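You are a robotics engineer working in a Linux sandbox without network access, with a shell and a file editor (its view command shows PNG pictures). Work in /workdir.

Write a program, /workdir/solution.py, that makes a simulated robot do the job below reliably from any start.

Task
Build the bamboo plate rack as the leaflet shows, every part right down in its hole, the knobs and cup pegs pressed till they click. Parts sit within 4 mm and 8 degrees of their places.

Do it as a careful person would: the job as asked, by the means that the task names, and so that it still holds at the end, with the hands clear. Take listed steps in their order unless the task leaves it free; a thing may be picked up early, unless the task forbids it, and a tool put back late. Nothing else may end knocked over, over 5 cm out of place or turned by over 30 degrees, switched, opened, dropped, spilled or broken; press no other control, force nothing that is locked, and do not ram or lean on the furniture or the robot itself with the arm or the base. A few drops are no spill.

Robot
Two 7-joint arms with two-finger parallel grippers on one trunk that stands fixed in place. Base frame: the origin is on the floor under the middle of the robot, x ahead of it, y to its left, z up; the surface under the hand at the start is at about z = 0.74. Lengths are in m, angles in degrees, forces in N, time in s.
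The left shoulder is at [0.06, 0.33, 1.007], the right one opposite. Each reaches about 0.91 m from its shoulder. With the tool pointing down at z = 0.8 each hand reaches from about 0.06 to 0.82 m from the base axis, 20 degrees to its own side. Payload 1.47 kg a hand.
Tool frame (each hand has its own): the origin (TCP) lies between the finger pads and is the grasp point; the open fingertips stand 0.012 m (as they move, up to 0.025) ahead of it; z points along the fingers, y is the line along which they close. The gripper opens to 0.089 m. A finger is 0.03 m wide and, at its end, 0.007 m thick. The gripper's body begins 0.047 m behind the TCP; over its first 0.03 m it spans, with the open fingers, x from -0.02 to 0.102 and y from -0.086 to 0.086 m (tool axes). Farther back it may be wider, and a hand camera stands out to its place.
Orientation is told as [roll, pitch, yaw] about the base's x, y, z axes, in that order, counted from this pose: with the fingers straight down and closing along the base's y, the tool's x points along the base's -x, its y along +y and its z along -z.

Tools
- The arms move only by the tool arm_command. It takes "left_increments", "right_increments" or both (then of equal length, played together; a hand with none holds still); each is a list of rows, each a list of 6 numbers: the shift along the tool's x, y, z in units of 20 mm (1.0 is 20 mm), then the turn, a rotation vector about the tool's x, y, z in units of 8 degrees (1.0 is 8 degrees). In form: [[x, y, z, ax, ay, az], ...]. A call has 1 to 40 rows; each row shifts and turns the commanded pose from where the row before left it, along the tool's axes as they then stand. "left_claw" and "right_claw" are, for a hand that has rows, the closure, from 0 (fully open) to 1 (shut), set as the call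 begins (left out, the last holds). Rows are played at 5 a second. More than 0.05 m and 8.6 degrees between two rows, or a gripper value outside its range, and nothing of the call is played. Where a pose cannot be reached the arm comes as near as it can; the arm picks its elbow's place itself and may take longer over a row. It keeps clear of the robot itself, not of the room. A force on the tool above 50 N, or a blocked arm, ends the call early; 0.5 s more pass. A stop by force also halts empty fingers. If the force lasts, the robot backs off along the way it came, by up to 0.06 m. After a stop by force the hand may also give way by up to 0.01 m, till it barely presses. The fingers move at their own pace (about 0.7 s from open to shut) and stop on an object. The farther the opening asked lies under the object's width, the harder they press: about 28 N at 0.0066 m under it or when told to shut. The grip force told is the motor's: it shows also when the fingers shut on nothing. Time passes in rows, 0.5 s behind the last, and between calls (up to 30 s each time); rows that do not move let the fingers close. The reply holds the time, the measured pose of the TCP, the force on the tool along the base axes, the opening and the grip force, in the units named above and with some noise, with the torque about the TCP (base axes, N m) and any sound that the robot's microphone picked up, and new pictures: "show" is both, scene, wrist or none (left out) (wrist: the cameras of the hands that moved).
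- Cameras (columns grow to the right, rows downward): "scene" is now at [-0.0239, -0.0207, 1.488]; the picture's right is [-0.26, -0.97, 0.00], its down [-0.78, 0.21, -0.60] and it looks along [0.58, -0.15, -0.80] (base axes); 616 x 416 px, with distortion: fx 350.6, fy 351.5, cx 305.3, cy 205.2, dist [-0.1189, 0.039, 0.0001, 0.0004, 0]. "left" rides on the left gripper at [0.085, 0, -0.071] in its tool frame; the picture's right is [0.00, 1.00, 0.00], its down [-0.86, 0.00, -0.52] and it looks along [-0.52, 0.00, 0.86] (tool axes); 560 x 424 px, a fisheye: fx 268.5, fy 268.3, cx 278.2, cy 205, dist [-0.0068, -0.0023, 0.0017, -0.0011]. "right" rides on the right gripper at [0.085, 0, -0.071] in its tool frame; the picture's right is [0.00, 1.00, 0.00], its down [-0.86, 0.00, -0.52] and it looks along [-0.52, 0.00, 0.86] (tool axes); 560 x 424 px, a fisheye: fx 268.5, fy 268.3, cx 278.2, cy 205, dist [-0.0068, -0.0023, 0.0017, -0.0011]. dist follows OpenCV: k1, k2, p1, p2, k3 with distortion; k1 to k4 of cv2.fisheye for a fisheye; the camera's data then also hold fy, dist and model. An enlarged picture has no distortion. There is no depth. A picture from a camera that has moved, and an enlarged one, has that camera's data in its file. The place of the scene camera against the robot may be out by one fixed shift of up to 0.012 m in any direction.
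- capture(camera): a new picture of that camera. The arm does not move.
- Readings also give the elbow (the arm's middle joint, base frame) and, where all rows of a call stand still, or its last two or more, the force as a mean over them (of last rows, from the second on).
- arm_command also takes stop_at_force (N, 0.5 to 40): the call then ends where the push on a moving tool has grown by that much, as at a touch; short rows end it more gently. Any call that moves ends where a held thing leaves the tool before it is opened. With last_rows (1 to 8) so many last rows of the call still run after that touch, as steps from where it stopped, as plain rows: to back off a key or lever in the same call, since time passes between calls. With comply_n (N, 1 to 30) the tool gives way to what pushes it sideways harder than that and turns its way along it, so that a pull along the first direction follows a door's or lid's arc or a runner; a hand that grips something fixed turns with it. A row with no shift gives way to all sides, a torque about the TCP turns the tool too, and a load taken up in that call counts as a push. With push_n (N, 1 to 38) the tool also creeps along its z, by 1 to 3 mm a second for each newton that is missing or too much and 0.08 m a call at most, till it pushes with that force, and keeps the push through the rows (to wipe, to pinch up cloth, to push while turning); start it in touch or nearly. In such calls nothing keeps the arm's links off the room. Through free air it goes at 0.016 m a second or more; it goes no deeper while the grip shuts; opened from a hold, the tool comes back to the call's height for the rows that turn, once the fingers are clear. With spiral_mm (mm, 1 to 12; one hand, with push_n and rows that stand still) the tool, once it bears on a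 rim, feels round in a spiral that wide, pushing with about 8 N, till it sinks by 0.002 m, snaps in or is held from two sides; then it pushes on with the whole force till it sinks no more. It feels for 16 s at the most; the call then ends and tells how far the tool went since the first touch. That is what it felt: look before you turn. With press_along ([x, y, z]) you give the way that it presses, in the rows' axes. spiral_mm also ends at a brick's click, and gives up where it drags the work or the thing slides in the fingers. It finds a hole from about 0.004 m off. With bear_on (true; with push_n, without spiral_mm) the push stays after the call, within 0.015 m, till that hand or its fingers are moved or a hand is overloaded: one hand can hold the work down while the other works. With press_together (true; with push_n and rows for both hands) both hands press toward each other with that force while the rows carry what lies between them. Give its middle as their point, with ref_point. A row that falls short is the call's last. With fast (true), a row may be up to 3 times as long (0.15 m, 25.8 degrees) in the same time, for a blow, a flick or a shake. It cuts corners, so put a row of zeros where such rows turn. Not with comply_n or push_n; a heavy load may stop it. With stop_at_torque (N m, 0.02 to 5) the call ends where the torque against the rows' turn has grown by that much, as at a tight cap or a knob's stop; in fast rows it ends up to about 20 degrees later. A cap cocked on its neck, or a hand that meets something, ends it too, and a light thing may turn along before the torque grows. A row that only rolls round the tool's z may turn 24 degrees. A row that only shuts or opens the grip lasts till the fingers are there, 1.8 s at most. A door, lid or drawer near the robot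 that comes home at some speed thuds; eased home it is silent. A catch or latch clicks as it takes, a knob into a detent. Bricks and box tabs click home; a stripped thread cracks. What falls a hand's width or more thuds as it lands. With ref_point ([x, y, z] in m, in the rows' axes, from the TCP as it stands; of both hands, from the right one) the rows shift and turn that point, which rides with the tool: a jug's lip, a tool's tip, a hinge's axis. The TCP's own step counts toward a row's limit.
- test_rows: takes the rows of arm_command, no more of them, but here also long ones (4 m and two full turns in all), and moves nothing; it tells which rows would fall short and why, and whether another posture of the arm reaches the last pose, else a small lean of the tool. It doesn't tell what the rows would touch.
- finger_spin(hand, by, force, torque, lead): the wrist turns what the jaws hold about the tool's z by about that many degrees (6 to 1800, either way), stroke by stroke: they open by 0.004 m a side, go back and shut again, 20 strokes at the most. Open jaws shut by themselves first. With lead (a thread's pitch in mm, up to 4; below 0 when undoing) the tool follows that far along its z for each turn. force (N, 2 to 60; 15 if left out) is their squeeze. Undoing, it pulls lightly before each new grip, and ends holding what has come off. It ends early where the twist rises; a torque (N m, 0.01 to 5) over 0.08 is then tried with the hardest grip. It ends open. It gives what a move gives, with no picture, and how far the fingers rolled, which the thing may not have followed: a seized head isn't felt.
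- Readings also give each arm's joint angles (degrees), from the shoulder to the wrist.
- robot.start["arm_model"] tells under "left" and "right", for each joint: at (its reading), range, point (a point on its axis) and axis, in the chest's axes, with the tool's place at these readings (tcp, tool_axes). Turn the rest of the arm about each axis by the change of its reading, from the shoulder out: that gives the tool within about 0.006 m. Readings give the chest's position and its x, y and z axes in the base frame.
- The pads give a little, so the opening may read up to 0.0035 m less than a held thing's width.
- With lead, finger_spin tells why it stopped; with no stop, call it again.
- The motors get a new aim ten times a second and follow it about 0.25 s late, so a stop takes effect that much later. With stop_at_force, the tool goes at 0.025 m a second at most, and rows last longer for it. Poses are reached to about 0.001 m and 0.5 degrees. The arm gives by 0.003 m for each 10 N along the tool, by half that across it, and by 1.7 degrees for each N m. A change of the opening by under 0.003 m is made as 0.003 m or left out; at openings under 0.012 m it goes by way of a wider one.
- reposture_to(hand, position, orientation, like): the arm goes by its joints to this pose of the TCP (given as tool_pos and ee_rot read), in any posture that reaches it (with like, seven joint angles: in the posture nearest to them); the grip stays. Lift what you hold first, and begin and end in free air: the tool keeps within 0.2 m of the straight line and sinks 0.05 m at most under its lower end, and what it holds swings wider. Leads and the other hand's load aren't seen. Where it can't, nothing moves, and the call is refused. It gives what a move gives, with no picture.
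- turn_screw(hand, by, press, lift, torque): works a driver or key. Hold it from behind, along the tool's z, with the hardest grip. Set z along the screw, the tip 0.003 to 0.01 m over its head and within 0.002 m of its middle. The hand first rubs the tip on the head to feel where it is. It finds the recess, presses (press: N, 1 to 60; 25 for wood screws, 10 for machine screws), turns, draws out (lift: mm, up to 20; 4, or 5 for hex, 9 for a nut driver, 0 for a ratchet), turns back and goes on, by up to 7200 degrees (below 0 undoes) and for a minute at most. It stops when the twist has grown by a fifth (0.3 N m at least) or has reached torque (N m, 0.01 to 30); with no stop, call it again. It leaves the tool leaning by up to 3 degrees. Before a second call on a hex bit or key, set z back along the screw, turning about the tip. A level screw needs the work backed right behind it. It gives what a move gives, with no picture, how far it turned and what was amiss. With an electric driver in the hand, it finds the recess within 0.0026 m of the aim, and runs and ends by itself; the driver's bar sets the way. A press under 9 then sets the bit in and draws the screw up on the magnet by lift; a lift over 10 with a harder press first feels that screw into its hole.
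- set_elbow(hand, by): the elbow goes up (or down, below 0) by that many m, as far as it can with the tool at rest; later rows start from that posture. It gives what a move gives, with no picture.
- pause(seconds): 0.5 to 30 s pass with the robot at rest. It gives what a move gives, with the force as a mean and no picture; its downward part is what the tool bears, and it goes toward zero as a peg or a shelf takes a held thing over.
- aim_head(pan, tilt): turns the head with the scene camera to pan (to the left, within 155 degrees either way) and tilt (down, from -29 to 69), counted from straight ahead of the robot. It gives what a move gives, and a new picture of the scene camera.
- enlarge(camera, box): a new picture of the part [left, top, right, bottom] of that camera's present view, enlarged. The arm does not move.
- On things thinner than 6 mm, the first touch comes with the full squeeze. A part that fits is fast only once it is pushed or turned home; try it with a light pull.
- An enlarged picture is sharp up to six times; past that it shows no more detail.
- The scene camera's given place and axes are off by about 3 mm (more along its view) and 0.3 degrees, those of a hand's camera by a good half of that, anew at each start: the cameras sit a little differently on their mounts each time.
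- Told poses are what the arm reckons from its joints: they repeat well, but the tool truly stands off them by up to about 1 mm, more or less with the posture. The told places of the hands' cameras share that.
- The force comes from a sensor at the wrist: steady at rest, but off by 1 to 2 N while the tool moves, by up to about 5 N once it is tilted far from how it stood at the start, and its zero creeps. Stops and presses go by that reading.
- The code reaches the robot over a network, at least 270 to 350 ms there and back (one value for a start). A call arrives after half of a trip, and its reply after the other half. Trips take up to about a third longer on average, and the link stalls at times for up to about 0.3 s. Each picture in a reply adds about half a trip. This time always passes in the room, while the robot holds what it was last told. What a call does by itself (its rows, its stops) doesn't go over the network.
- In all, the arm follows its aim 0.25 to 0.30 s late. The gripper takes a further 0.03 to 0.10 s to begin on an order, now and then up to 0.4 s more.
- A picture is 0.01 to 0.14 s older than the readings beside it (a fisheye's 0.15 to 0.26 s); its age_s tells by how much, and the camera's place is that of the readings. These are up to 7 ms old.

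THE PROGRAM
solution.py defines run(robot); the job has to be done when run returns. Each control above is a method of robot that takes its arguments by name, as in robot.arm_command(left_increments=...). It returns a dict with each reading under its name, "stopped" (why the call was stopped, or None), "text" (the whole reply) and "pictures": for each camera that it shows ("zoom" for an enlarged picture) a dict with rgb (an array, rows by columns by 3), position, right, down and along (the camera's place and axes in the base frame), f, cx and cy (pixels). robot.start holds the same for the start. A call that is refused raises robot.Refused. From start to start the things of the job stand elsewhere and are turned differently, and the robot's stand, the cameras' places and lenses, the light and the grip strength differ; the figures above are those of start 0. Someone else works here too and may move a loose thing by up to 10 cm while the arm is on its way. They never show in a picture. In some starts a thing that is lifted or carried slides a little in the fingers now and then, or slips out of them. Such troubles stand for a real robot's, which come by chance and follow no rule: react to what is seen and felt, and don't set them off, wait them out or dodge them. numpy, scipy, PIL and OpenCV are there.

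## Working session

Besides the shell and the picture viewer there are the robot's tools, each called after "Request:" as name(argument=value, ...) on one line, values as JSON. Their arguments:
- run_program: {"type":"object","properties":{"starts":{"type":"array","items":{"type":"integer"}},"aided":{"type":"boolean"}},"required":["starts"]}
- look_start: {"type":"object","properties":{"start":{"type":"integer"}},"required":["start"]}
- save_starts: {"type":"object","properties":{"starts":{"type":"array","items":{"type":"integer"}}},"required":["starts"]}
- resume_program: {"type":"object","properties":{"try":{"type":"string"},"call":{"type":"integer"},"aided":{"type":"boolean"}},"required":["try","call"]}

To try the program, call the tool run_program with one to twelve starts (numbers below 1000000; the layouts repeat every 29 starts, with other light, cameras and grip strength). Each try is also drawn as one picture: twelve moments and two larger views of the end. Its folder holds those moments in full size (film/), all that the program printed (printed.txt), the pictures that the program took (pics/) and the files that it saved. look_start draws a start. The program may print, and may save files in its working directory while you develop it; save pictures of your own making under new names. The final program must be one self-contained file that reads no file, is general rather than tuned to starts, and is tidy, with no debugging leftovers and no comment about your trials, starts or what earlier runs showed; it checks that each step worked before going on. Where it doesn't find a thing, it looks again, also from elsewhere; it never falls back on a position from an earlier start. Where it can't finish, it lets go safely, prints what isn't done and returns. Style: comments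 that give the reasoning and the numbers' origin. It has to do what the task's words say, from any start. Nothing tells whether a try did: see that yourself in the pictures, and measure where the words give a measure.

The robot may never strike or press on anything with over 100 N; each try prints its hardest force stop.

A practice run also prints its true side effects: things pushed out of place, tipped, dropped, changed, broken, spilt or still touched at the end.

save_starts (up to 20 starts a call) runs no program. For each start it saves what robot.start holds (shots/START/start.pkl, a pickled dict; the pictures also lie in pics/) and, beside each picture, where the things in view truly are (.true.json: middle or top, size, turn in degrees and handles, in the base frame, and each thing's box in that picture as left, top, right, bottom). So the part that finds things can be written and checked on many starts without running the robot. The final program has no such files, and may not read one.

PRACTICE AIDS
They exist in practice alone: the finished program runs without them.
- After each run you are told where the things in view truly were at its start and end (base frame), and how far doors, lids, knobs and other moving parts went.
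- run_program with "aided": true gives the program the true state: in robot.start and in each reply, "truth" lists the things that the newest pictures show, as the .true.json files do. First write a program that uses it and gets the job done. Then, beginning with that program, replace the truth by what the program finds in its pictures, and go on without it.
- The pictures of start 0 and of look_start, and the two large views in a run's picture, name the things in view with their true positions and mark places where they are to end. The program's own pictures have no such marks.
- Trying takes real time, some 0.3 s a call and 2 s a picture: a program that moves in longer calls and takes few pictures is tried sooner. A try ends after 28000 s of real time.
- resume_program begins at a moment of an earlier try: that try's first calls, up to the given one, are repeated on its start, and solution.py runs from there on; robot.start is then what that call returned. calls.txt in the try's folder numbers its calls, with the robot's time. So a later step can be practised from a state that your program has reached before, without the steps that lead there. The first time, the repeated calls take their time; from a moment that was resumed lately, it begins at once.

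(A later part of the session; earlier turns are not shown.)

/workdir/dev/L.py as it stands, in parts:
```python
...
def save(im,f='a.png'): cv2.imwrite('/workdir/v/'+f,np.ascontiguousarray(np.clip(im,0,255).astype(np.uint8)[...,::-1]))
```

View /tmp/ends49.png

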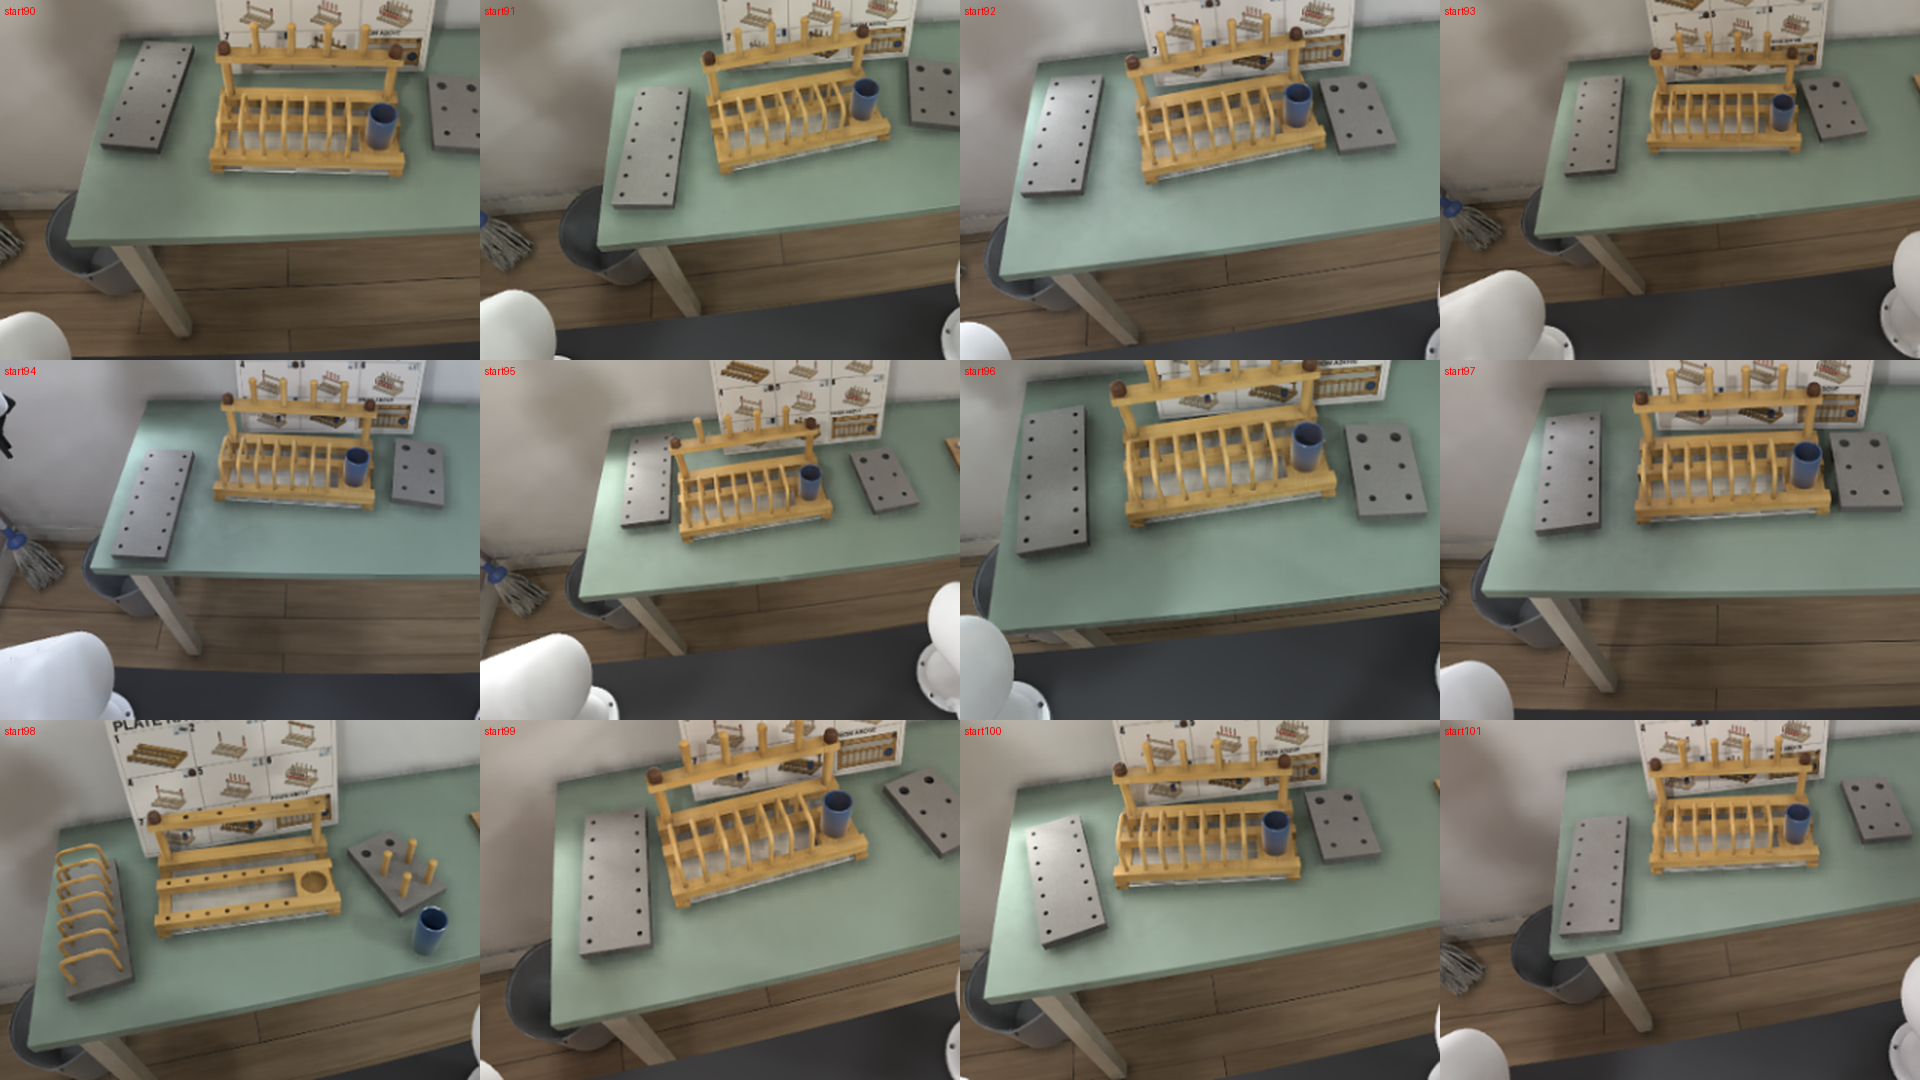

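Request:
run_program(starts=[102,103,104,105,106,107,108,109,110,111,112,113])

```text
start 102: the program ran to its end; ended at 886 s after 436 calls; force stops 0; side effects: none; picture: runs/050_start102/film.png
truly, at the start (base frame, m): plate rack frame middle [0.51, 0.028, 0.758], turned -96.0 degrees; plate hoop middle [0.439, 0.313, 0.791], turned 2.0 degrees; plate hoop middle [0.479, 0.315, 0.791], turned 2.0 degrees; plate hoop middle [0.519, 0.316, 0.791], turned 2.0 degrees; plate hoop middle [0.559, 0.317, 0.791], turned 2.0 degrees; plate hoop middle [0.599, 0.318, 0.791], turned 2.0 degrees; plate hoop middle [0.639, 0.319, 0.791], turned 2.0 degrees; plate hoop middle [0.679, 0.32, 0.791], turned 2.0 degrees; cup rail middle [0.346, 0.03, 0.748], turned -92.0 degrees; rack post middle [0.56, -0.21, 0.813], turned -83.0 degrees; rack post middle [0.567, -0.27, 0.813], turned -83.0 degrees; spoon pot middle [0.403, -0.379, 0.782], turned -15.0 degrees; post knob middle [0.375, -0.222, 0.751], turned -83.0 degrees; post knob middle [0.375, -0.287, 0.751], turned 145.0 degrees; cup peg middle [0.5, -0.217, 0.787], turned -83.0 degrees; cup peg middle [0.507, -0.276, 0.787], turned -83.0 degrees
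truly, at the end (base frame, m): plate rack frame middle [0.509, 0.028, 0.758], turned -96.0 degrees; plate hoop middle [0.472, -0.038, 0.807], turned 84.0 degrees; plate hoop middle [0.475, -0.003, 0.807], turned -96.0 degrees; plate hoop middle [0.48, 0.033, 0.807], turned -96.0 degrees; plate hoop middle [0.483, 0.069, 0.807], turned 84.0 degrees; plate hoop middle [0.487, 0.104, 0.807], turned 84.0 degrees; plate hoop middle [0.491, 0.141, 0.807], turned -96.0 degrees; plate hoop middle [0.495, 0.176, 0.807], turned -96.0 degrees; cup rail middle [0.58, 0.019, 0.876], turned -96.0 degrees; rack post middle [0.565, -0.129, 0.825], turned -81.0 degrees; rack post middle [0.597, 0.169, 0.825], turned -64.0 degrees; spoon pot middle [0.466, -0.097, 0.802], turned -6.0 degrees; post knob middle [0.597, 0.169, 0.895], turned -13.0 degrees; post knob middle [0.565, -0.129, 0.895], turned -144.0 degrees; cup peg middle [0.584, 0.05, 0.911], turned -81.0 degrees; cup peg middle [0.57, -0.073, 0.911], turned -95.0 degrees
The rack is built.

start 103: the program ran to its end; ended at 425 s after 168 calls; force stops 0; side effects: none; picture: runs/050_start103/film.png
truly, at the start (base frame, m): plate rack frame middle [0.483, -0.003, 0.758], turned -77.0 degrees; plate hoop middle [0.311, 0.257, 0.791], turned 2.0 degrees; plate hoop middle [0.351, 0.259, 0.791], turned 2.0 degrees; plate hoop middle [0.391, 0.26, 0.791], turned 2.0 degrees; plate hoop middle [0.431, 0.261, 0.791], turned 2.0 degrees; plate hoop middle [0.471, 0.262, 0.791], turned 2.0 degrees; plate hoop middle [0.511, 0.263, 0.791], turned 2.0 degrees; plate hoop middle [0.551, 0.265, 0.791], turned 2.0 degrees; cup rail middle [0.31, 0.008, 0.748], turned -93.0 degrees; rack post middle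 [0.562, -0.248, 0.813], turned -86.0 degrees; rack post middle [0.566, -0.308, 0.813], turned -86.0 degrees; spoon pot middle [0.306, -0.355, 0.782], turned 64.0 degrees; post knob middle [0.296, -0.204, 0.751], turned -92.0 degrees; post knob middle [0.473, -0.393, 0.751], turned 108.0 degrees; cup peg middle [0.502, -0.252, 0.787], turned -86.0 degrees; cup peg middle [0.506, -0.312, 0.787], turned -86.0 degrees
truly, at the end (base frame, m): plate rack frame middle [0.483, -0.003, 0.758], turned -77.0 degrees; plate hoop middle [0.311, 0.257, 0.791], turned 2.0 degrees; plate hoop middle [0.351, 0.259, 0.791], turned 2.0 degrees; plate hoop middle [0.391, 0.26, 0.791], turned 2.0 degrees; plate hoop middle [0.431, 0.261, 0.791], turned 2.0 degrees; plate hoop middle [0.471, 0.262, 0.791], turned 2.0 degrees; plate hoop middle [0.511, 0.263, 0.791], turned 2.0 degrees; plate hoop middle [0.551, 0.265, 0.791], turned 2.0 degrees; cup rail middle [0.374, -0.01, 0.748], turned -79.0 degrees; rack post middle [0.586, -0.133, 0.825], turned -74.0 degrees; rack post middle [0.52, 0.159, 0.825], turned -120.0 degrees; spoon pot middle [0.306, -0.355, 0.782], turned 64.0 degrees; post knob middle [0.296, -0.204, 0.751], turned -92.0 degrees; post knob middle [0.473, -0.393, 0.751], turned 108.0 degrees; cup peg middle [0.502, -0.252, 0.787], turned -86.0 degrees; cup peg middle [0.506, -0.312, 0.787], turned -86.0 degrees
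Trying again: the cup rail has slipped out of the fingers.
Trying again: no hand reaches both a cup rail and its seat.
Trying again: no hand reaches both a cup rail and its seat.
Trying again: no hand reaches both a cup rail and its seat.
Trying again: no hand reaches both a cup rail and its seat.
Trying again: no hand reaches both a cup rail and its seat.
Trying again: no hand reaches both a cup rail and its seat.
Stopped: no hand reaches both a cup rail and its seat.
Not fitted: cup rail, knob, knob, cup peg, cup peg, cup peg, cup peg, hoop, hoop, hoop, hoop, hoop, hoop, hoop, pot

start 104: the program ran to its end; ended at 1007 s after 483 calls; force stops 0; side effects: none; picture: runs/050_start104/film.png
truly, at the start (base frame, m): plate rack frame middle [0.533, -0.056, 0.758], turned -80.0 degrees; plate hoop middle [0.426, 0.205, 0.791], turned 4.0 degrees; plate hoop middle [0.466, 0.208, 0.791], turned 4.0 degrees; plate hoop middle [0.506, 0.211, 0.791], turned 4.0 degrees; plate hoop middle [0.546, 0.214, 0.791], turned 4.0 degrees; plate hoop middle [0.585, 0.217, 0.791], turned 4.0 degrees; plate hoop middle [0.625, 0.22, 0.791], turned 4.0 degrees; plate hoop middle [0.665, 0.223, 0.791], turned 4.0 degrees; cup rail middle [0.366, -0.045, 0.748], turned -94.0 degrees; rack post middle [0.598, -0.315, 0.813], turned -90.0 degrees; rack post middle [0.599, -0.375, 0.813], turned -90.0 degrees; spoon pot middle [0.353, -0.456, 0.782], turned -93.0 degrees; post knob middle [0.347, -0.32, 0.751], turned 127.0 degrees; post knob middle [0.394, -0.326, 0.751], turned -102.0 degrees; cup peg middle [0.538, -0.316, 0.787], turned -90.0 degrees; cup peg middle [0.539, -0.376, 0.787], turned -90.0 degrees
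truly, at the end (base frame, m): plate rack frame middle [0.534, -0.056, 0.758], turned -80.0 degrees; plate hoop middle [0.517, -0.13, 0.807], turned -80.0 degrees; plate hoop middle [0.51, -0.095, 0.807], turned -80.0 degrees; plate hoop middle [0.504, -0.059, 0.807], turned -80.0 degrees; plate hoop middle [0.497, -0.024, 0.807], turned -80.0 degrees; plate hoop middle [0.491, 0.011, 0.807], turned -79.0 degrees; plate hoop middle [0.484, 0.047, 0.807], turned -80.0 degrees; plate hoop middle [0.478, 0.082, 0.807], turned -79.0 degrees; cup rail middle [0.604, -0.043, 0.876], turned -80.0 degrees; rack post middle [0.631, -0.191, 0.825], turned -77.0 degrees; rack post middle [0.577, 0.104, 0.825], turned -113.0 degrees; spoon pot middle [0.528, -0.187, 0.802], turned 22.0 degrees; post knob middle [0.631, -0.191, 0.895], turned -177.0 degrees; post knob middle [0.577, 0.104, 0.895], turned -80.0 degrees; cup peg middle [0.621, -0.135, 0.911], turned -92.0 degrees; cup peg middle [0.61, -0.074, 0.911], turned 28.0 degrees
Trying again: the cup rail has slipped out of the fingers.
Trying again: the hoop has slipped out of the fingers.
Trying again: the pot isn't where it was.
The rack is built.

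start 105: the program ran to its end; ended at 1041 s after 502 calls; force stops 0; side effects: none; picture: runs/050_start105/film.png
truly, at the start (base frame, m): plate rack frame middle [0.512, -0.033, 0.758], turned -89.0 degrees; plate hoop middle [0.296, 0.294, 0.791], turned -1.0 degrees; plate hoop middle [0.336, 0.293, 0.791], turned -1.0 degrees; plate hoop middle [0.376, 0.293, 0.791], turned -1.0 degrees; plate hoop middle [0.416, 0.292, 0.791], turned -1.0 degrees; plate hoop middle [0.456, 0.291, 0.791], turned -1.0 degrees; plate hoop middle [0.496, 0.29, 0.791], turned -1.0 degrees; plate hoop middle [0.536, 0.289, 0.791], turned -1.0 degrees; cup rail middle [0.325, -0.038, 0.748], turned -89.0 degrees; rack post middle [0.544, -0.253, 0.813], turned -91.0 degrees; rack post middle [0.543, -0.313, 0.813], turned -91.0 degrees; spoon pot middle [0.595, -0.409, 0.782], turned 95.0 degrees; post knob middle [0.373, -0.078, 0.751], turned -107.0 degrees; post knob middle [0.34, -0.33, 0.751], turned 11.0 degrees; cup peg middle [0.484, -0.252, 0.787], turned -91.0 degrees; cup peg middle [0.483, -0.312, 0.787], turned -91.0 degrees
truly, at the end (base frame, m): plate rack frame middle [0.512, -0.033, 0.758], turned -89.0 degrees; plate hoop middle [0.482, -0.067, 0.807], turned 91.0 degrees; plate hoop middle [0.483, -0.103, 0.807], turned 91.0 degrees; plate hoop middle [0.482, -0.031, 0.807], turned -89.0 degrees; plate hoop middle [0.481, 0.003, 0.807], turned -89.0 degrees; plate hoop middle [0.481, 0.041, 0.807], turned 91.0 degrees; plate hoop middle [0.479, 0.077, 0.807], turned -89.0 degrees; plate hoop middle [0.478, 0.113, 0.807], turned -89.0 degrees; cup rail middle [0.584, -0.032, 0.876], turned -89.0 degrees; rack post middle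 [0.586, -0.182, 0.825], turned -89.0 degrees; rack post middle [0.581, 0.118, 0.825], turned -59.0 degrees; spoon pot middle [0.484, -0.161, 0.802], turned 139.0 degrees; post knob middle [0.581, 0.118, 0.895], turned -106.0 degrees; post knob middle [0.586, -0.182, 0.895], turned -36.0 degrees; cup peg middle [0.583, -0.001, 0.911], turned -90.0 degrees; cup peg middle [0.585, -0.125, 0.911], turned -89.0 degrees
Trying again: the fingers missed the knob.
Trying again: the cup peg has slipped out of the fingers.
The rack is built.

start 106: the program ran to its end; ended at 907 s after 453 calls; force stops 0; side effects: none; picture: runs/050_start106/film.png
truly, at the start (base frame, m): plate rack frame middle [0.501, 0.045, 0.758], turned -84.0 degrees; plate hoop middle [0.384, 0.327, 0.791], turned 5.0 degrees; plate hoop middle [0.424, 0.331, 0.791], turned 5.0 degrees; plate hoop middle [0.464, 0.335, 0.791], turned 5.0 degrees; plate hoop middle [0.504, 0.338, 0.791], turned 5.0 degrees; plate hoop middle [0.543, 0.342, 0.791], turned 5.0 degrees; plate hoop middle [0.583, 0.346, 0.791], turned 5.0 degrees; plate hoop middle [0.623, 0.35, 0.791], turned 5.0 degrees; cup rail middle [0.292, 0.021, 0.748], turned -89.0 degrees; rack post middle [0.554, -0.227, 0.813], turned -77.0 degrees; rack post middle [0.568, -0.285, 0.813], turned -77.0 degrees; spoon pot middle [0.353, -0.428, 0.782], turned -176.0 degrees; post knob middle [0.369, -0.189, 0.751], turned 46.0 degrees; post knob middle [0.271, -0.282, 0.751], turned 5.0 degrees; cup peg middle [0.496, -0.241, 0.787], turned -77.0 degrees; cup peg middle [0.509, -0.299, 0.787], turned -77.0 degrees
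truly, at the end (base frame, m): plate rack frame middle [0.5, 0.045, 0.758], turned -84.0 degrees; plate hoop middle [0.477, -0.027, 0.807], turned 96.0 degrees; plate hoop middle [0.474, 0.009, 0.807], turned -84.0 degrees; plate hoop middle [0.47, 0.045, 0.807], turned -84.0 degrees; plate hoop middle [0.466, 0.08, 0.807], turned -84.0 degrees; plate hoop middle [0.462, 0.116, 0.807], turned -84.0 degrees; plate hoop middle [0.459, 0.152, 0.807], turned -84.0 degrees; plate hoop middle [0.455, 0.188, 0.807], turned -84.0 degrees; cup rail middle [0.571, 0.053, 0.876], turned -84.0 degrees; rack post middle [0.556, 0.202, 0.825], turned -22.0 degrees; rack post middle [0.587, -0.096, 0.825], turned -128.0 degrees; spoon pot middle [0.484, -0.085, 0.802], turned 161.0 degrees; post knob middle [0.556, 0.202, 0.895], turned 113.0 degrees; post knob middle [0.587, -0.096, 0.895], turned 159.0 degrees; cup peg middle [0.581, -0.04, 0.911], turned 38.0 degrees; cup peg middle [0.574, 0.022, 0.911], turned 38.0 degrees
The rack is built.

start 107: the program ran to its end; ended at 953 s after 446 calls; force stops 0; side effects: none; picture: runs/050_start107/film.png
truly, at the start (base frame, m): plate rack frame middle [0.643, 0.042, 0.758], turned -91.0 degrees; plate hoop middle [0.514, 0.336, 0.791], turned -4.0 degrees; plate hoop middle [0.554, 0.333, 0.791], turned -4.0 degrees; plate hoop middle [0.593, 0.33, 0.791], turned -4.0 degrees; plate hoop middle [0.633, 0.327, 0.791], turned -4.0 degrees; plate hoop middle [0.673, 0.324, 0.791], turned -4.0 degrees; plate hoop middle [0.713, 0.321, 0.791], turned -4.0 degrees; plate hoop middle [0.753, 0.318, 0.791], turned -4.0 degrees; cup rail middle [0.481, -0.016, 0.748], turned 99.0 degrees; rack post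 middle [0.701, -0.184, 0.813], turned -89.0 degrees; rack post middle [0.703, -0.244, 0.813], turned -89.0 degrees; spoon pot middle [0.648, -0.328, 0.782], turned -61.0 degrees; post knob middle [0.484, -0.233, 0.751], turned -111.0 degrees; post knob middle [0.559, -0.336, 0.751], turned -7.0 degrees; cup peg middle [0.642, -0.185, 0.787], turned -89.0 degrees; cup peg middle [0.643, -0.245, 0.787], turned -89.0 degrees
truly, at the end (base frame, m): plate rack frame middle [0.643, 0.042, 0.758], turned -91.0 degrees; plate hoop middle [0.612, -0.027, 0.807], turned -91.0 degrees; plate hoop middle [0.613, 0.009, 0.807], turned -91.0 degrees; plate hoop middle [0.614, 0.045, 0.807], turned -91.0 degrees; plate hoop middle [0.614, 0.081, 0.807], turned 89.0 degrees; plate hoop middle [0.615, 0.117, 0.807], turned 89.0 degrees; plate hoop middle [0.616, 0.151, 0.807], turned -91.0 degrees; plate hoop middle [0.617, 0.189, 0.807], turned -91.0 degrees; cup rail middle [0.715, 0.04, 0.876], turned 89.0 degrees; rack post middle [0.718, 0.19, 0.825], turned -92.0 degrees; rack post middle [0.711, -0.11, 0.825], turned -140.0 degrees; spoon pot middle [0.61, -0.086, 0.802], turned -32.0 degrees; post knob middle [0.718, 0.19, 0.895], turned -5.0 degrees; post knob middle [0.711, -0.11, 0.895], turned 0.0 degrees; cup peg middle [0.713, -0.053, 0.911], turned -93.0 degrees; cup peg middle [0.714, 0.009, 0.911], turned -94.0 degrees
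The rack is built.

start 108: the program ran to its end; ended at 895 s after 439 calls; force stops 0; side effects: none; picture: runs/050_start108/film.png
truly, at the start (base frame, m): plate rack frame middle [0.492, 0.035, 0.758], turned -95.0 degrees; plate hoop middle [0.311, 0.325, 0.791], turned 0.0 degrees; plate hoop middle [0.351, 0.325, 0.791], turned 0.0 degrees; plate hoop middle [0.391, 0.325, 0.791], turned 0.0 degrees; plate hoop middle [0.431, 0.325, 0.791], turned 0.0 degrees; plate hoop middle [0.471, 0.325, 0.791], turned 0.0 degrees; plate hoop middle [0.511, 0.325, 0.791], turned 0.0 degrees; plate hoop middle [0.551, 0.325, 0.791], turned 0.0 degrees; cup rail middle [0.341, 0.025, 0.748], turned -92.0 degrees; rack post middle [0.559, -0.227, 0.813], turned -99.0 degrees; rack post middle [0.55, -0.287, 0.813], turned -99.0 degrees; spoon pot middle [0.333, -0.247, 0.782], turned 150.0 degrees; post knob middle [0.288, -0.042, 0.751], turned -68.0 degrees; post knob middle [0.282, -0.142, 0.751], turned -174.0 degrees; cup peg middle [0.499, -0.218, 0.787], turned -99.0 degrees; cup peg middle [0.49, -0.278, 0.787], turned -99.0 degrees
truly, at the end (base frame, m): plate rack frame middle [0.492, 0.035, 0.758], turned -95.0 degrees; plate hoop middle [0.459, 0.004, 0.807], turned 85.0 degrees; plate hoop middle [0.456, -0.032, 0.807], turned -95.0 degrees; plate hoop middle [0.462, 0.04, 0.807], turned -95.0 degrees; plate hoop middle [0.465, 0.076, 0.807], turned 85.0 degrees; plate hoop middle [0.468, 0.112, 0.807], turned 85.0 degrees; plate hoop middle [0.471, 0.147, 0.807], turned -95.0 degrees; plate hoop middle [0.473, 0.183, 0.807], turned -95.0 degrees; cup rail middle [0.564, 0.028, 0.876], turned -95.0 degrees; rack post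 middle [0.551, -0.121, 0.825], turned -18.0 degrees; rack post middle [0.576, 0.178, 0.825], turned -63.0 degrees; spoon pot middle [0.452, -0.09, 0.802], turned -34.0 degrees; post knob middle [0.576, 0.178, 0.895], turned -29.0 degrees; post knob middle [0.551, -0.121, 0.895], turned -134.0 degrees; cup peg middle [0.561, -0.003, 0.911], turned -79.0 degrees; cup peg middle [0.556, -0.065, 0.911], turned -94.0 degrees
The rack is built.

start 109: the program ran to its end; ended at 882 s after 436 calls; force stops 0; side effects: none; picture: runs/050_start109/film.png
truly, at the start (base frame, m): plate rack frame middle [0.531, -0.051, 0.758], turned -85.0 degrees; plate hoop middle [0.496, 0.215, 0.791], turned -3.0 degrees; plate hoop middle [0.536, 0.214, 0.791], turned -3.0 degrees; plate hoop middle [0.576, 0.212, 0.791], turned -3.0 degrees; plate hoop middle [0.615, 0.21, 0.791], turned -3.0 degrees; plate hoop middle [0.655, 0.208, 0.791], turned -3.0 degrees; plate hoop middle [0.695, 0.206, 0.791], turned -3.0 degrees; plate hoop middle [0.735, 0.204, 0.791], turned -3.0 degrees; cup rail middle [0.357, -0.001, 0.748], turned -85.0 degrees; rack post middle [0.586, -0.323, 0.813], turned -84.0 degrees; rack post middle [0.592, -0.383, 0.813], turned -84.0 degrees; spoon pot middle [0.458, -0.516, 0.782], turned -172.0 degrees; post knob middle [0.35, -0.305, 0.751], turned -97.0 degrees; post knob middle [0.44, -0.265, 0.751], turned -86.0 degrees; cup peg middle [0.527, -0.329, 0.787], turned -84.0 degrees; cup peg middle [0.533, -0.389, 0.787], turned -84.0 degrees
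truly, at the end (base frame, m): plate rack frame middle [0.531, -0.051, 0.758], turned -85.0 degrees; plate hoop middle [0.506, -0.123, 0.807], turned -85.0 degrees; plate hoop middle [0.504, -0.087, 0.807], turned -85.0 degrees; plate hoop middle [0.501, -0.052, 0.807], turned -86.0 degrees; plate hoop middle [0.499, -0.018, 0.807], turned -85.0 degrees; plate hoop middle [0.495, 0.02, 0.807], turned -86.0 degrees; plate hoop middle [0.493, 0.054, 0.807], turned -85.0 degrees; plate hoop middle [0.49, 0.092, 0.807], turned -85.0 degrees; cup rail middle [0.603, -0.046, 0.876], turned -86.0 degrees; rack post middle [0.591, 0.103, 0.825], turned -41.0 degrees; rack post middle [0.614, -0.196, 0.825], turned 5.0 degrees; spoon pot middle [0.512, -0.181, 0.802], turned -108.0 degrees; post knob middle [0.615, -0.196, 0.895], turned 31.0 degrees; post knob middle [0.591, 0.103, 0.895], turned 70.0 degrees; cup peg middle [0.61, -0.139, 0.911], turned 19.0 degrees; cup peg middle [0.605, -0.077, 0.911], turned 34.0 degrees
The rack is built.

start 110: the program ran to its end; ended at 900 s after 450 calls; force stops 0; side effects: none; picture: runs/050_start110/film.png
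truly, at the start (base frame, m): plate rack frame middle [0.434, 0.035, 0.758], turned -89.0 degrees; plate hoop middle [0.351, 0.325, 0.791], turned -4.0 degrees; plate hoop middle [0.391, 0.322, 0.791], turned -4.0 degrees; plate hoop middle [0.431, 0.32, 0.791], turned -4.0 degrees; plate hoop middle [0.471, 0.317, 0.791], turned -4.0 degrees; plate hoop middle [0.511, 0.315, 0.791], turned -4.0 degrees; plate hoop middle [0.551, 0.312, 0.791], turned -4.0 degrees; plate hoop middle [0.59, 0.31, 0.791], turned -4.0 degrees; cup rail middle [0.284, -0.002, 0.748], turned -93.0 degrees; rack post middle [0.515, -0.211, 0.813], turned -80.0 degrees; rack post middle [0.526, -0.27, 0.813], turned -80.0 degrees; spoon pot middle [0.42, -0.389, 0.782], turned 142.0 degrees; post knob middle [0.319, -0.223, 0.751], turned 52.0 degrees; post knob middle [0.256, -0.25, 0.751], turned 54.0 degrees; cup peg middle [0.456, -0.222, 0.787], turned -80.0 degrees; cup peg middle [0.467, -0.281, 0.787], turned -80.0 degrees
truly, at the end (base frame, m): plate rack frame middle [0.434, 0.035, 0.758], turned -89.0 degrees; plate hoop middle [0.405, 0.0, 0.807], turned 91.0 degrees; plate hoop middle [0.406, -0.036, 0.807], turned 91.0 degrees; plate hoop middle [0.404, 0.037, 0.807], turned -89.0 degrees; plate hoop middle [0.404, 0.072, 0.807], turned -89.0 degrees; plate hoop middle [0.403, 0.108, 0.807], turned -89.0 degrees; plate hoop middle [0.403, 0.144, 0.807], turned -89.0 degrees; plate hoop middle [0.402, 0.18, 0.807], turned -89.0 degrees; cup rail middle [0.507, 0.035, 0.876], turned -89.0 degrees; rack post middle [0.509, -0.114, 0.825], turned 2.0 degrees; rack post middle [0.503, 0.186, 0.825], turned -57.0 degrees; spoon pot middle [0.407, -0.093, 0.802], turned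 -171.0 degrees; post knob middle [0.503, 0.186, 0.895], turned -62.0 degrees; post knob middle [0.509, -0.114, 0.895], turned -155.0 degrees; cup peg middle [0.506, 0.066, 0.911], turned -74.0 degrees; cup peg middle [0.509, -0.058, 0.911], turned 31.0 degrees
The rack is built.

start 111: the program ran to its end; ended at 928 s after 465 calls; force stops 0; side effects: none; picture: runs/050_start111/film.png
truly, at the start (base frame, m): plate rack frame middle [0.588, -0.085, 0.758], turned -93.0 degrees; plate hoop middle [0.549, 0.238, 0.791], turned -12.0 degrees; plate hoop middle [0.588, 0.23, 0.791], turned -12.0 degrees; plate hoop middle [0.627, 0.221, 0.791], turned -12.0 degrees; plate hoop middle [0.667, 0.213, 0.791], turned -12.0 degrees; plate hoop middle [0.706, 0.205, 0.791], turned -12.0 degrees; plate hoop middle [0.745, 0.196, 0.791], turned -12.0 degrees; plate hoop middle [0.784, 0.188, 0.791], turned -12.0 degrees; cup rail middle [0.404, -0.019, 0.748], turned -92.0 degrees; rack post middle [0.648, -0.343, 0.813], turned -92.0 degrees; rack post middle [0.646, -0.403, 0.813], turned -92.0 degrees; spoon pot middle [0.391, -0.388, 0.782], turned -34.0 degrees; post knob middle [0.443, -0.288, 0.751], turned -67.0 degrees; post knob middle [0.369, -0.242, 0.751], turned 102.0 degrees; cup peg middle [0.589, -0.341, 0.787], turned -92.0 degrees; cup peg middle [0.586, -0.401, 0.787], turned -92.0 degrees
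truly, at the end (base frame, m): plate rack frame middle [0.588, -0.085, 0.758], turned -93.0 degrees; plate hoop middle [0.555, -0.153, 0.807], turned -93.0 degrees; plate hoop middle [0.557, -0.117, 0.807], turned -93.0 degrees; plate hoop middle [0.558, -0.081, 0.807], turned -93.0 degrees; plate hoop middle [0.56, -0.045, 0.807], turned -93.0 degrees; plate hoop middle [0.561, -0.009, 0.807], turned -93.0 degrees; plate hoop middle [0.563, 0.026, 0.807], turned -93.0 degrees; plate hoop middle [0.564, 0.062, 0.807], turned -92.0 degrees; cup rail middle [0.66, -0.089, 0.876], turned -92.0 degrees; rack post middle [0.666, 0.061, 0.825], turned 13.0 degrees; rack post middle [0.653, -0.238, 0.825], turned -77.0 degrees; spoon pot middle [0.554, -0.211, 0.802], turned -37.0 degrees; post knob middle [0.666, 0.061, 0.895], turned -39.0 degrees; post knob middle [0.653, -0.238, 0.895], turned 38.0 degrees; cup peg middle [0.656, -0.181, 0.911], turned -107.0 degrees; cup peg middle [0.661, -0.058, 0.911], turned 28.0 degrees
Trying again: the hoop doesn't go in.
The rack is built.

start 112: the program ran to its end; ended at 928 s after 441 calls; force stops 0; side effects: none; picture: runs/050_start112/film.png
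truly, at the start (base frame, m): plate rack frame middle [0.533, -0.055, 0.758], turned -96.0 degrees; plate hoop middle [0.367, 0.211, 0.791], turned 6.0 degrees; plate hoop middle [0.407, 0.215, 0.791], turned 6.0 degrees; plate hoop middle [0.447, 0.22, 0.791], turned 6.0 degrees; plate hoop middle [0.487, 0.224, 0.791], turned 6.0 degrees; plate hoop middle [0.526, 0.228, 0.791], turned 6.0 degrees; plate hoop middle [0.566, 0.232, 0.791], turned 6.0 degrees; plate hoop middle [0.606, 0.237, 0.791], turned 6.0 degrees; cup rail middle [0.375, -0.047, 0.748], turned -85.0 degrees; rack post middle [0.59, -0.297, 0.813], turned -85.0 degrees; rack post middle [0.595, -0.357, 0.813], turned -85.0 degrees; spoon pot middle [0.398, -0.466, 0.782], turned -153.0 degrees; post knob middle [0.388, -0.26, 0.751], turned -56.0 degrees; post knob middle [0.377, -0.325, 0.751], turned -160.0 degrees; cup peg middle [0.53, -0.302, 0.787], turned -85.0 degrees; cup peg middle [0.535, -0.361, 0.787], turned -85.0 degrees
truly, at the end (base frame, m): plate rack frame middle [0.533, -0.055, 0.758], turned -96.0 degrees; plate hoop middle [0.496, -0.121, 0.807], turned 84.0 degrees; plate hoop middle [0.499, -0.085, 0.807], turned -96.0 degrees; plate hoop middle [0.503, -0.049, 0.807], turned -96.0 degrees; plate hoop middle [0.507, -0.013, 0.807], turned -96.0 degrees; plate hoop middle [0.511, 0.022, 0.807], turned 84.0 degrees; plate hoop middle [0.515, 0.058, 0.807], turned -96.0 degrees; plate hoop middle [0.518, 0.094, 0.807], turned -96.0 degrees; cup rail middle [0.604, -0.063, 0.876], turned -96.0 degrees; rack post middle [0.62, 0.086, 0.825], turned -38.0 degrees; rack post middle [0.588, -0.212, 0.825], turned -68.0 degrees; spoon pot middle [0.49, -0.179, 0.802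], turned -54.0 degrees; post knob middle [0.62, 0.086, 0.895], turned 85.0 degrees; post knob middle [0.588, -0.212, 0.895], turned 147.0 degrees; cup peg middle [0.594, -0.156, 0.911], turned 23.0 degrees; cup peg middle [0.601, -0.094, 0.911], turned 23.0 degrees
The rack is built.

start 113: the program ran to its end; ended at 951 s after 463 calls; force stops 0; side effects: none; picture: runs/050_start113/film.png
truly, at the start (base frame, m): plate rack frame middle [0.535, 0.036, 0.758], turned -89.0 degrees; plate hoop middle [0.359, 0.32, 0.791], turned 4.0 degrees; plate hoop middle [0.399, 0.323, 0.791], turned 4.0 degrees; plate hoop middle [0.439, 0.325, 0.791], turned 4.0 degrees; plate hoop middle [0.479, 0.328, 0.791], turned 4.0 degrees; plate hoop middle [0.518, 0.331, 0.791], turned 4.0 degrees; plate hoop middle [0.558, 0.333, 0.791], turned 4.0 degrees; plate hoop middle [0.598, 0.336, 0.791], turned 4.0 degrees; cup rail middle [0.36, 0.077, 0.748], turned -91.0 degrees; rack post middle [0.605, -0.205, 0.813], turned -87.0 degrees; rack post middle [0.608, -0.265, 0.813], turned -87.0 degrees; spoon pot middle [0.456, -0.357, 0.782], turned 14.0 degrees; post knob middle [0.411, -0.128, 0.751], turned 94.0 degrees; post knob middle [0.403, -0.24, 0.751], turned -99.0 degrees; cup peg middle [0.545, -0.208, 0.787], turned -87.0 degrees; cup peg middle [0.548, -0.268, 0.787], turned -87.0 degrees
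truly, at the end (base frame, m): plate rack frame middle [0.535, 0.036, 0.758], turned -89.0 degrees; plate hoop middle [0.507, -0.035, 0.807], turned 91.0 degrees; plate hoop middle [0.506, 0.001, 0.807], turned -89.0 degrees; plate hoop middle [0.505, 0.037, 0.807], turned -89.0 degrees; plate hoop middle [0.505, 0.073, 0.807], turned 91.0 degrees; plate hoop middle [0.504, 0.109, 0.807], turned 91.0 degrees; plate hoop middle [0.504, 0.145, 0.807], turned -89.0 degrees; plate hoop middle [0.502, 0.181, 0.807], turned -89.0 degrees; cup rail middle [0.607, 0.036, 0.876], turned -89.0 degrees; rack post middle [0.61, -0.113, 0.825], turned -146.0 degrees; rack post middle [0.604, 0.187, 0.825], turned -112.0 degrees; spoon pot middle [0.508, -0.092, 0.802], turned 105.0 degrees; post knob middle [0.604, 0.187, 0.895], turned 124.0 degrees; post knob middle [0.61, -0.113, 0.895], turned -94.0 degrees; cup peg middle [0.607, 0.067, 0.911], turned -73.0 degrees; cup peg middle [0.609, -0.057, 0.911], turned -88.0 degrees
Trying again: the knob isn't where it was.
The rack is built.
```

```bash
cd /workdir && ls runs/050_start103/pics | grep png | tr '\n' ' '; sed -n 78,110p runs/050_start103/calls.txt | tr '\n' ';'; python3 - <<'E'
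from PIL import Image
import glob
fs=sorted(glob.glob('runs/050_start103/pics/*.png'))[-9:-3]
print(fs)
W=Image.new('RGB',(3*480,2*480))
for i,f in enumerate(fs[:6]):
    im=Image.open(f).convert('RGB'); im.thumbnail((480,480)); W.paste(im,((i%3)*480,(i//3)*480))
W.save('/tmp/m103.png')
E
```

```text
000_left.png 000_right.png 000_scene.png 006_left.png 010_left.png 016_right.png 020_right.png 024_zoom.png 028_zoom.png 032_zoom.png 039_zoom.png 043_zoom.png 047_zoom.png 054_zoom.png 066_zoom.png 068_zoom.png 075_zoom.png 080_zoom.png 090_zoom.png 093_zoom.png 099_zoom.png 117_zoom.png 133_zoom.png 136_zoom.png 140_zoom.png 144_zoom.png 147_zoom.png 150_zoom.png 154_zoom.png 157_zoom.png 160_zoom.png 164_zoom.png 167_zoom.png 170_zoom.png 174_zoom.png 177_zoom.png 180_zoom.png 184_zoom.png 187_zoom.png 190_zoom.png 194_zoom.png 197_zoom.png 200_zoom.png 78 168.5 s arm_command;79 173.8 s arm_command;80 175.4 s arm_command;81 177.0 s arm_command;82 178.5 s arm_command;83 180.0 s arm_command;84 181.6 s arm_command;85 183.3 s arm_command;86 185.2 s arm_command;87 188.9 s reposture_to;88 190.4 s arm_command;89 197.2 s reposture_to;90 199.1 s arm_command;91 199.5 s enlarge;92 201.7 s arm_command;93 203.6 s arm_command;94 205.5 s arm_command;95 207.0 s arm_command;96 208.3 s arm_command;97 210.0 s reposture_to;98 211.5 s arm_command;99 213.2 s arm_command;100 214.6 s arm_command;101 221.4 s reposture_to;102 223.0 s arm_command;103 225.4 s reposture_to;104 227.5 s arm_command;105 227.9 s enlarge;106 231.0 s reposture_to;107 232.5 s arm_command;108 232.9 s enlarge;109 235.9 s reposture_to;110 237.4 s arm_command;['runs/050_start103/pics/174_zoom.png', 'runs/050_start103/pics/177_zoom.png', 'runs/050_start103/pics/180_zoom.png', 'runs/050_start103/pics/184_zoom.png', 'runs/050_start103/pics/187_zoom.png',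 'runs/050_start103/pics/190_zoom.png']
```

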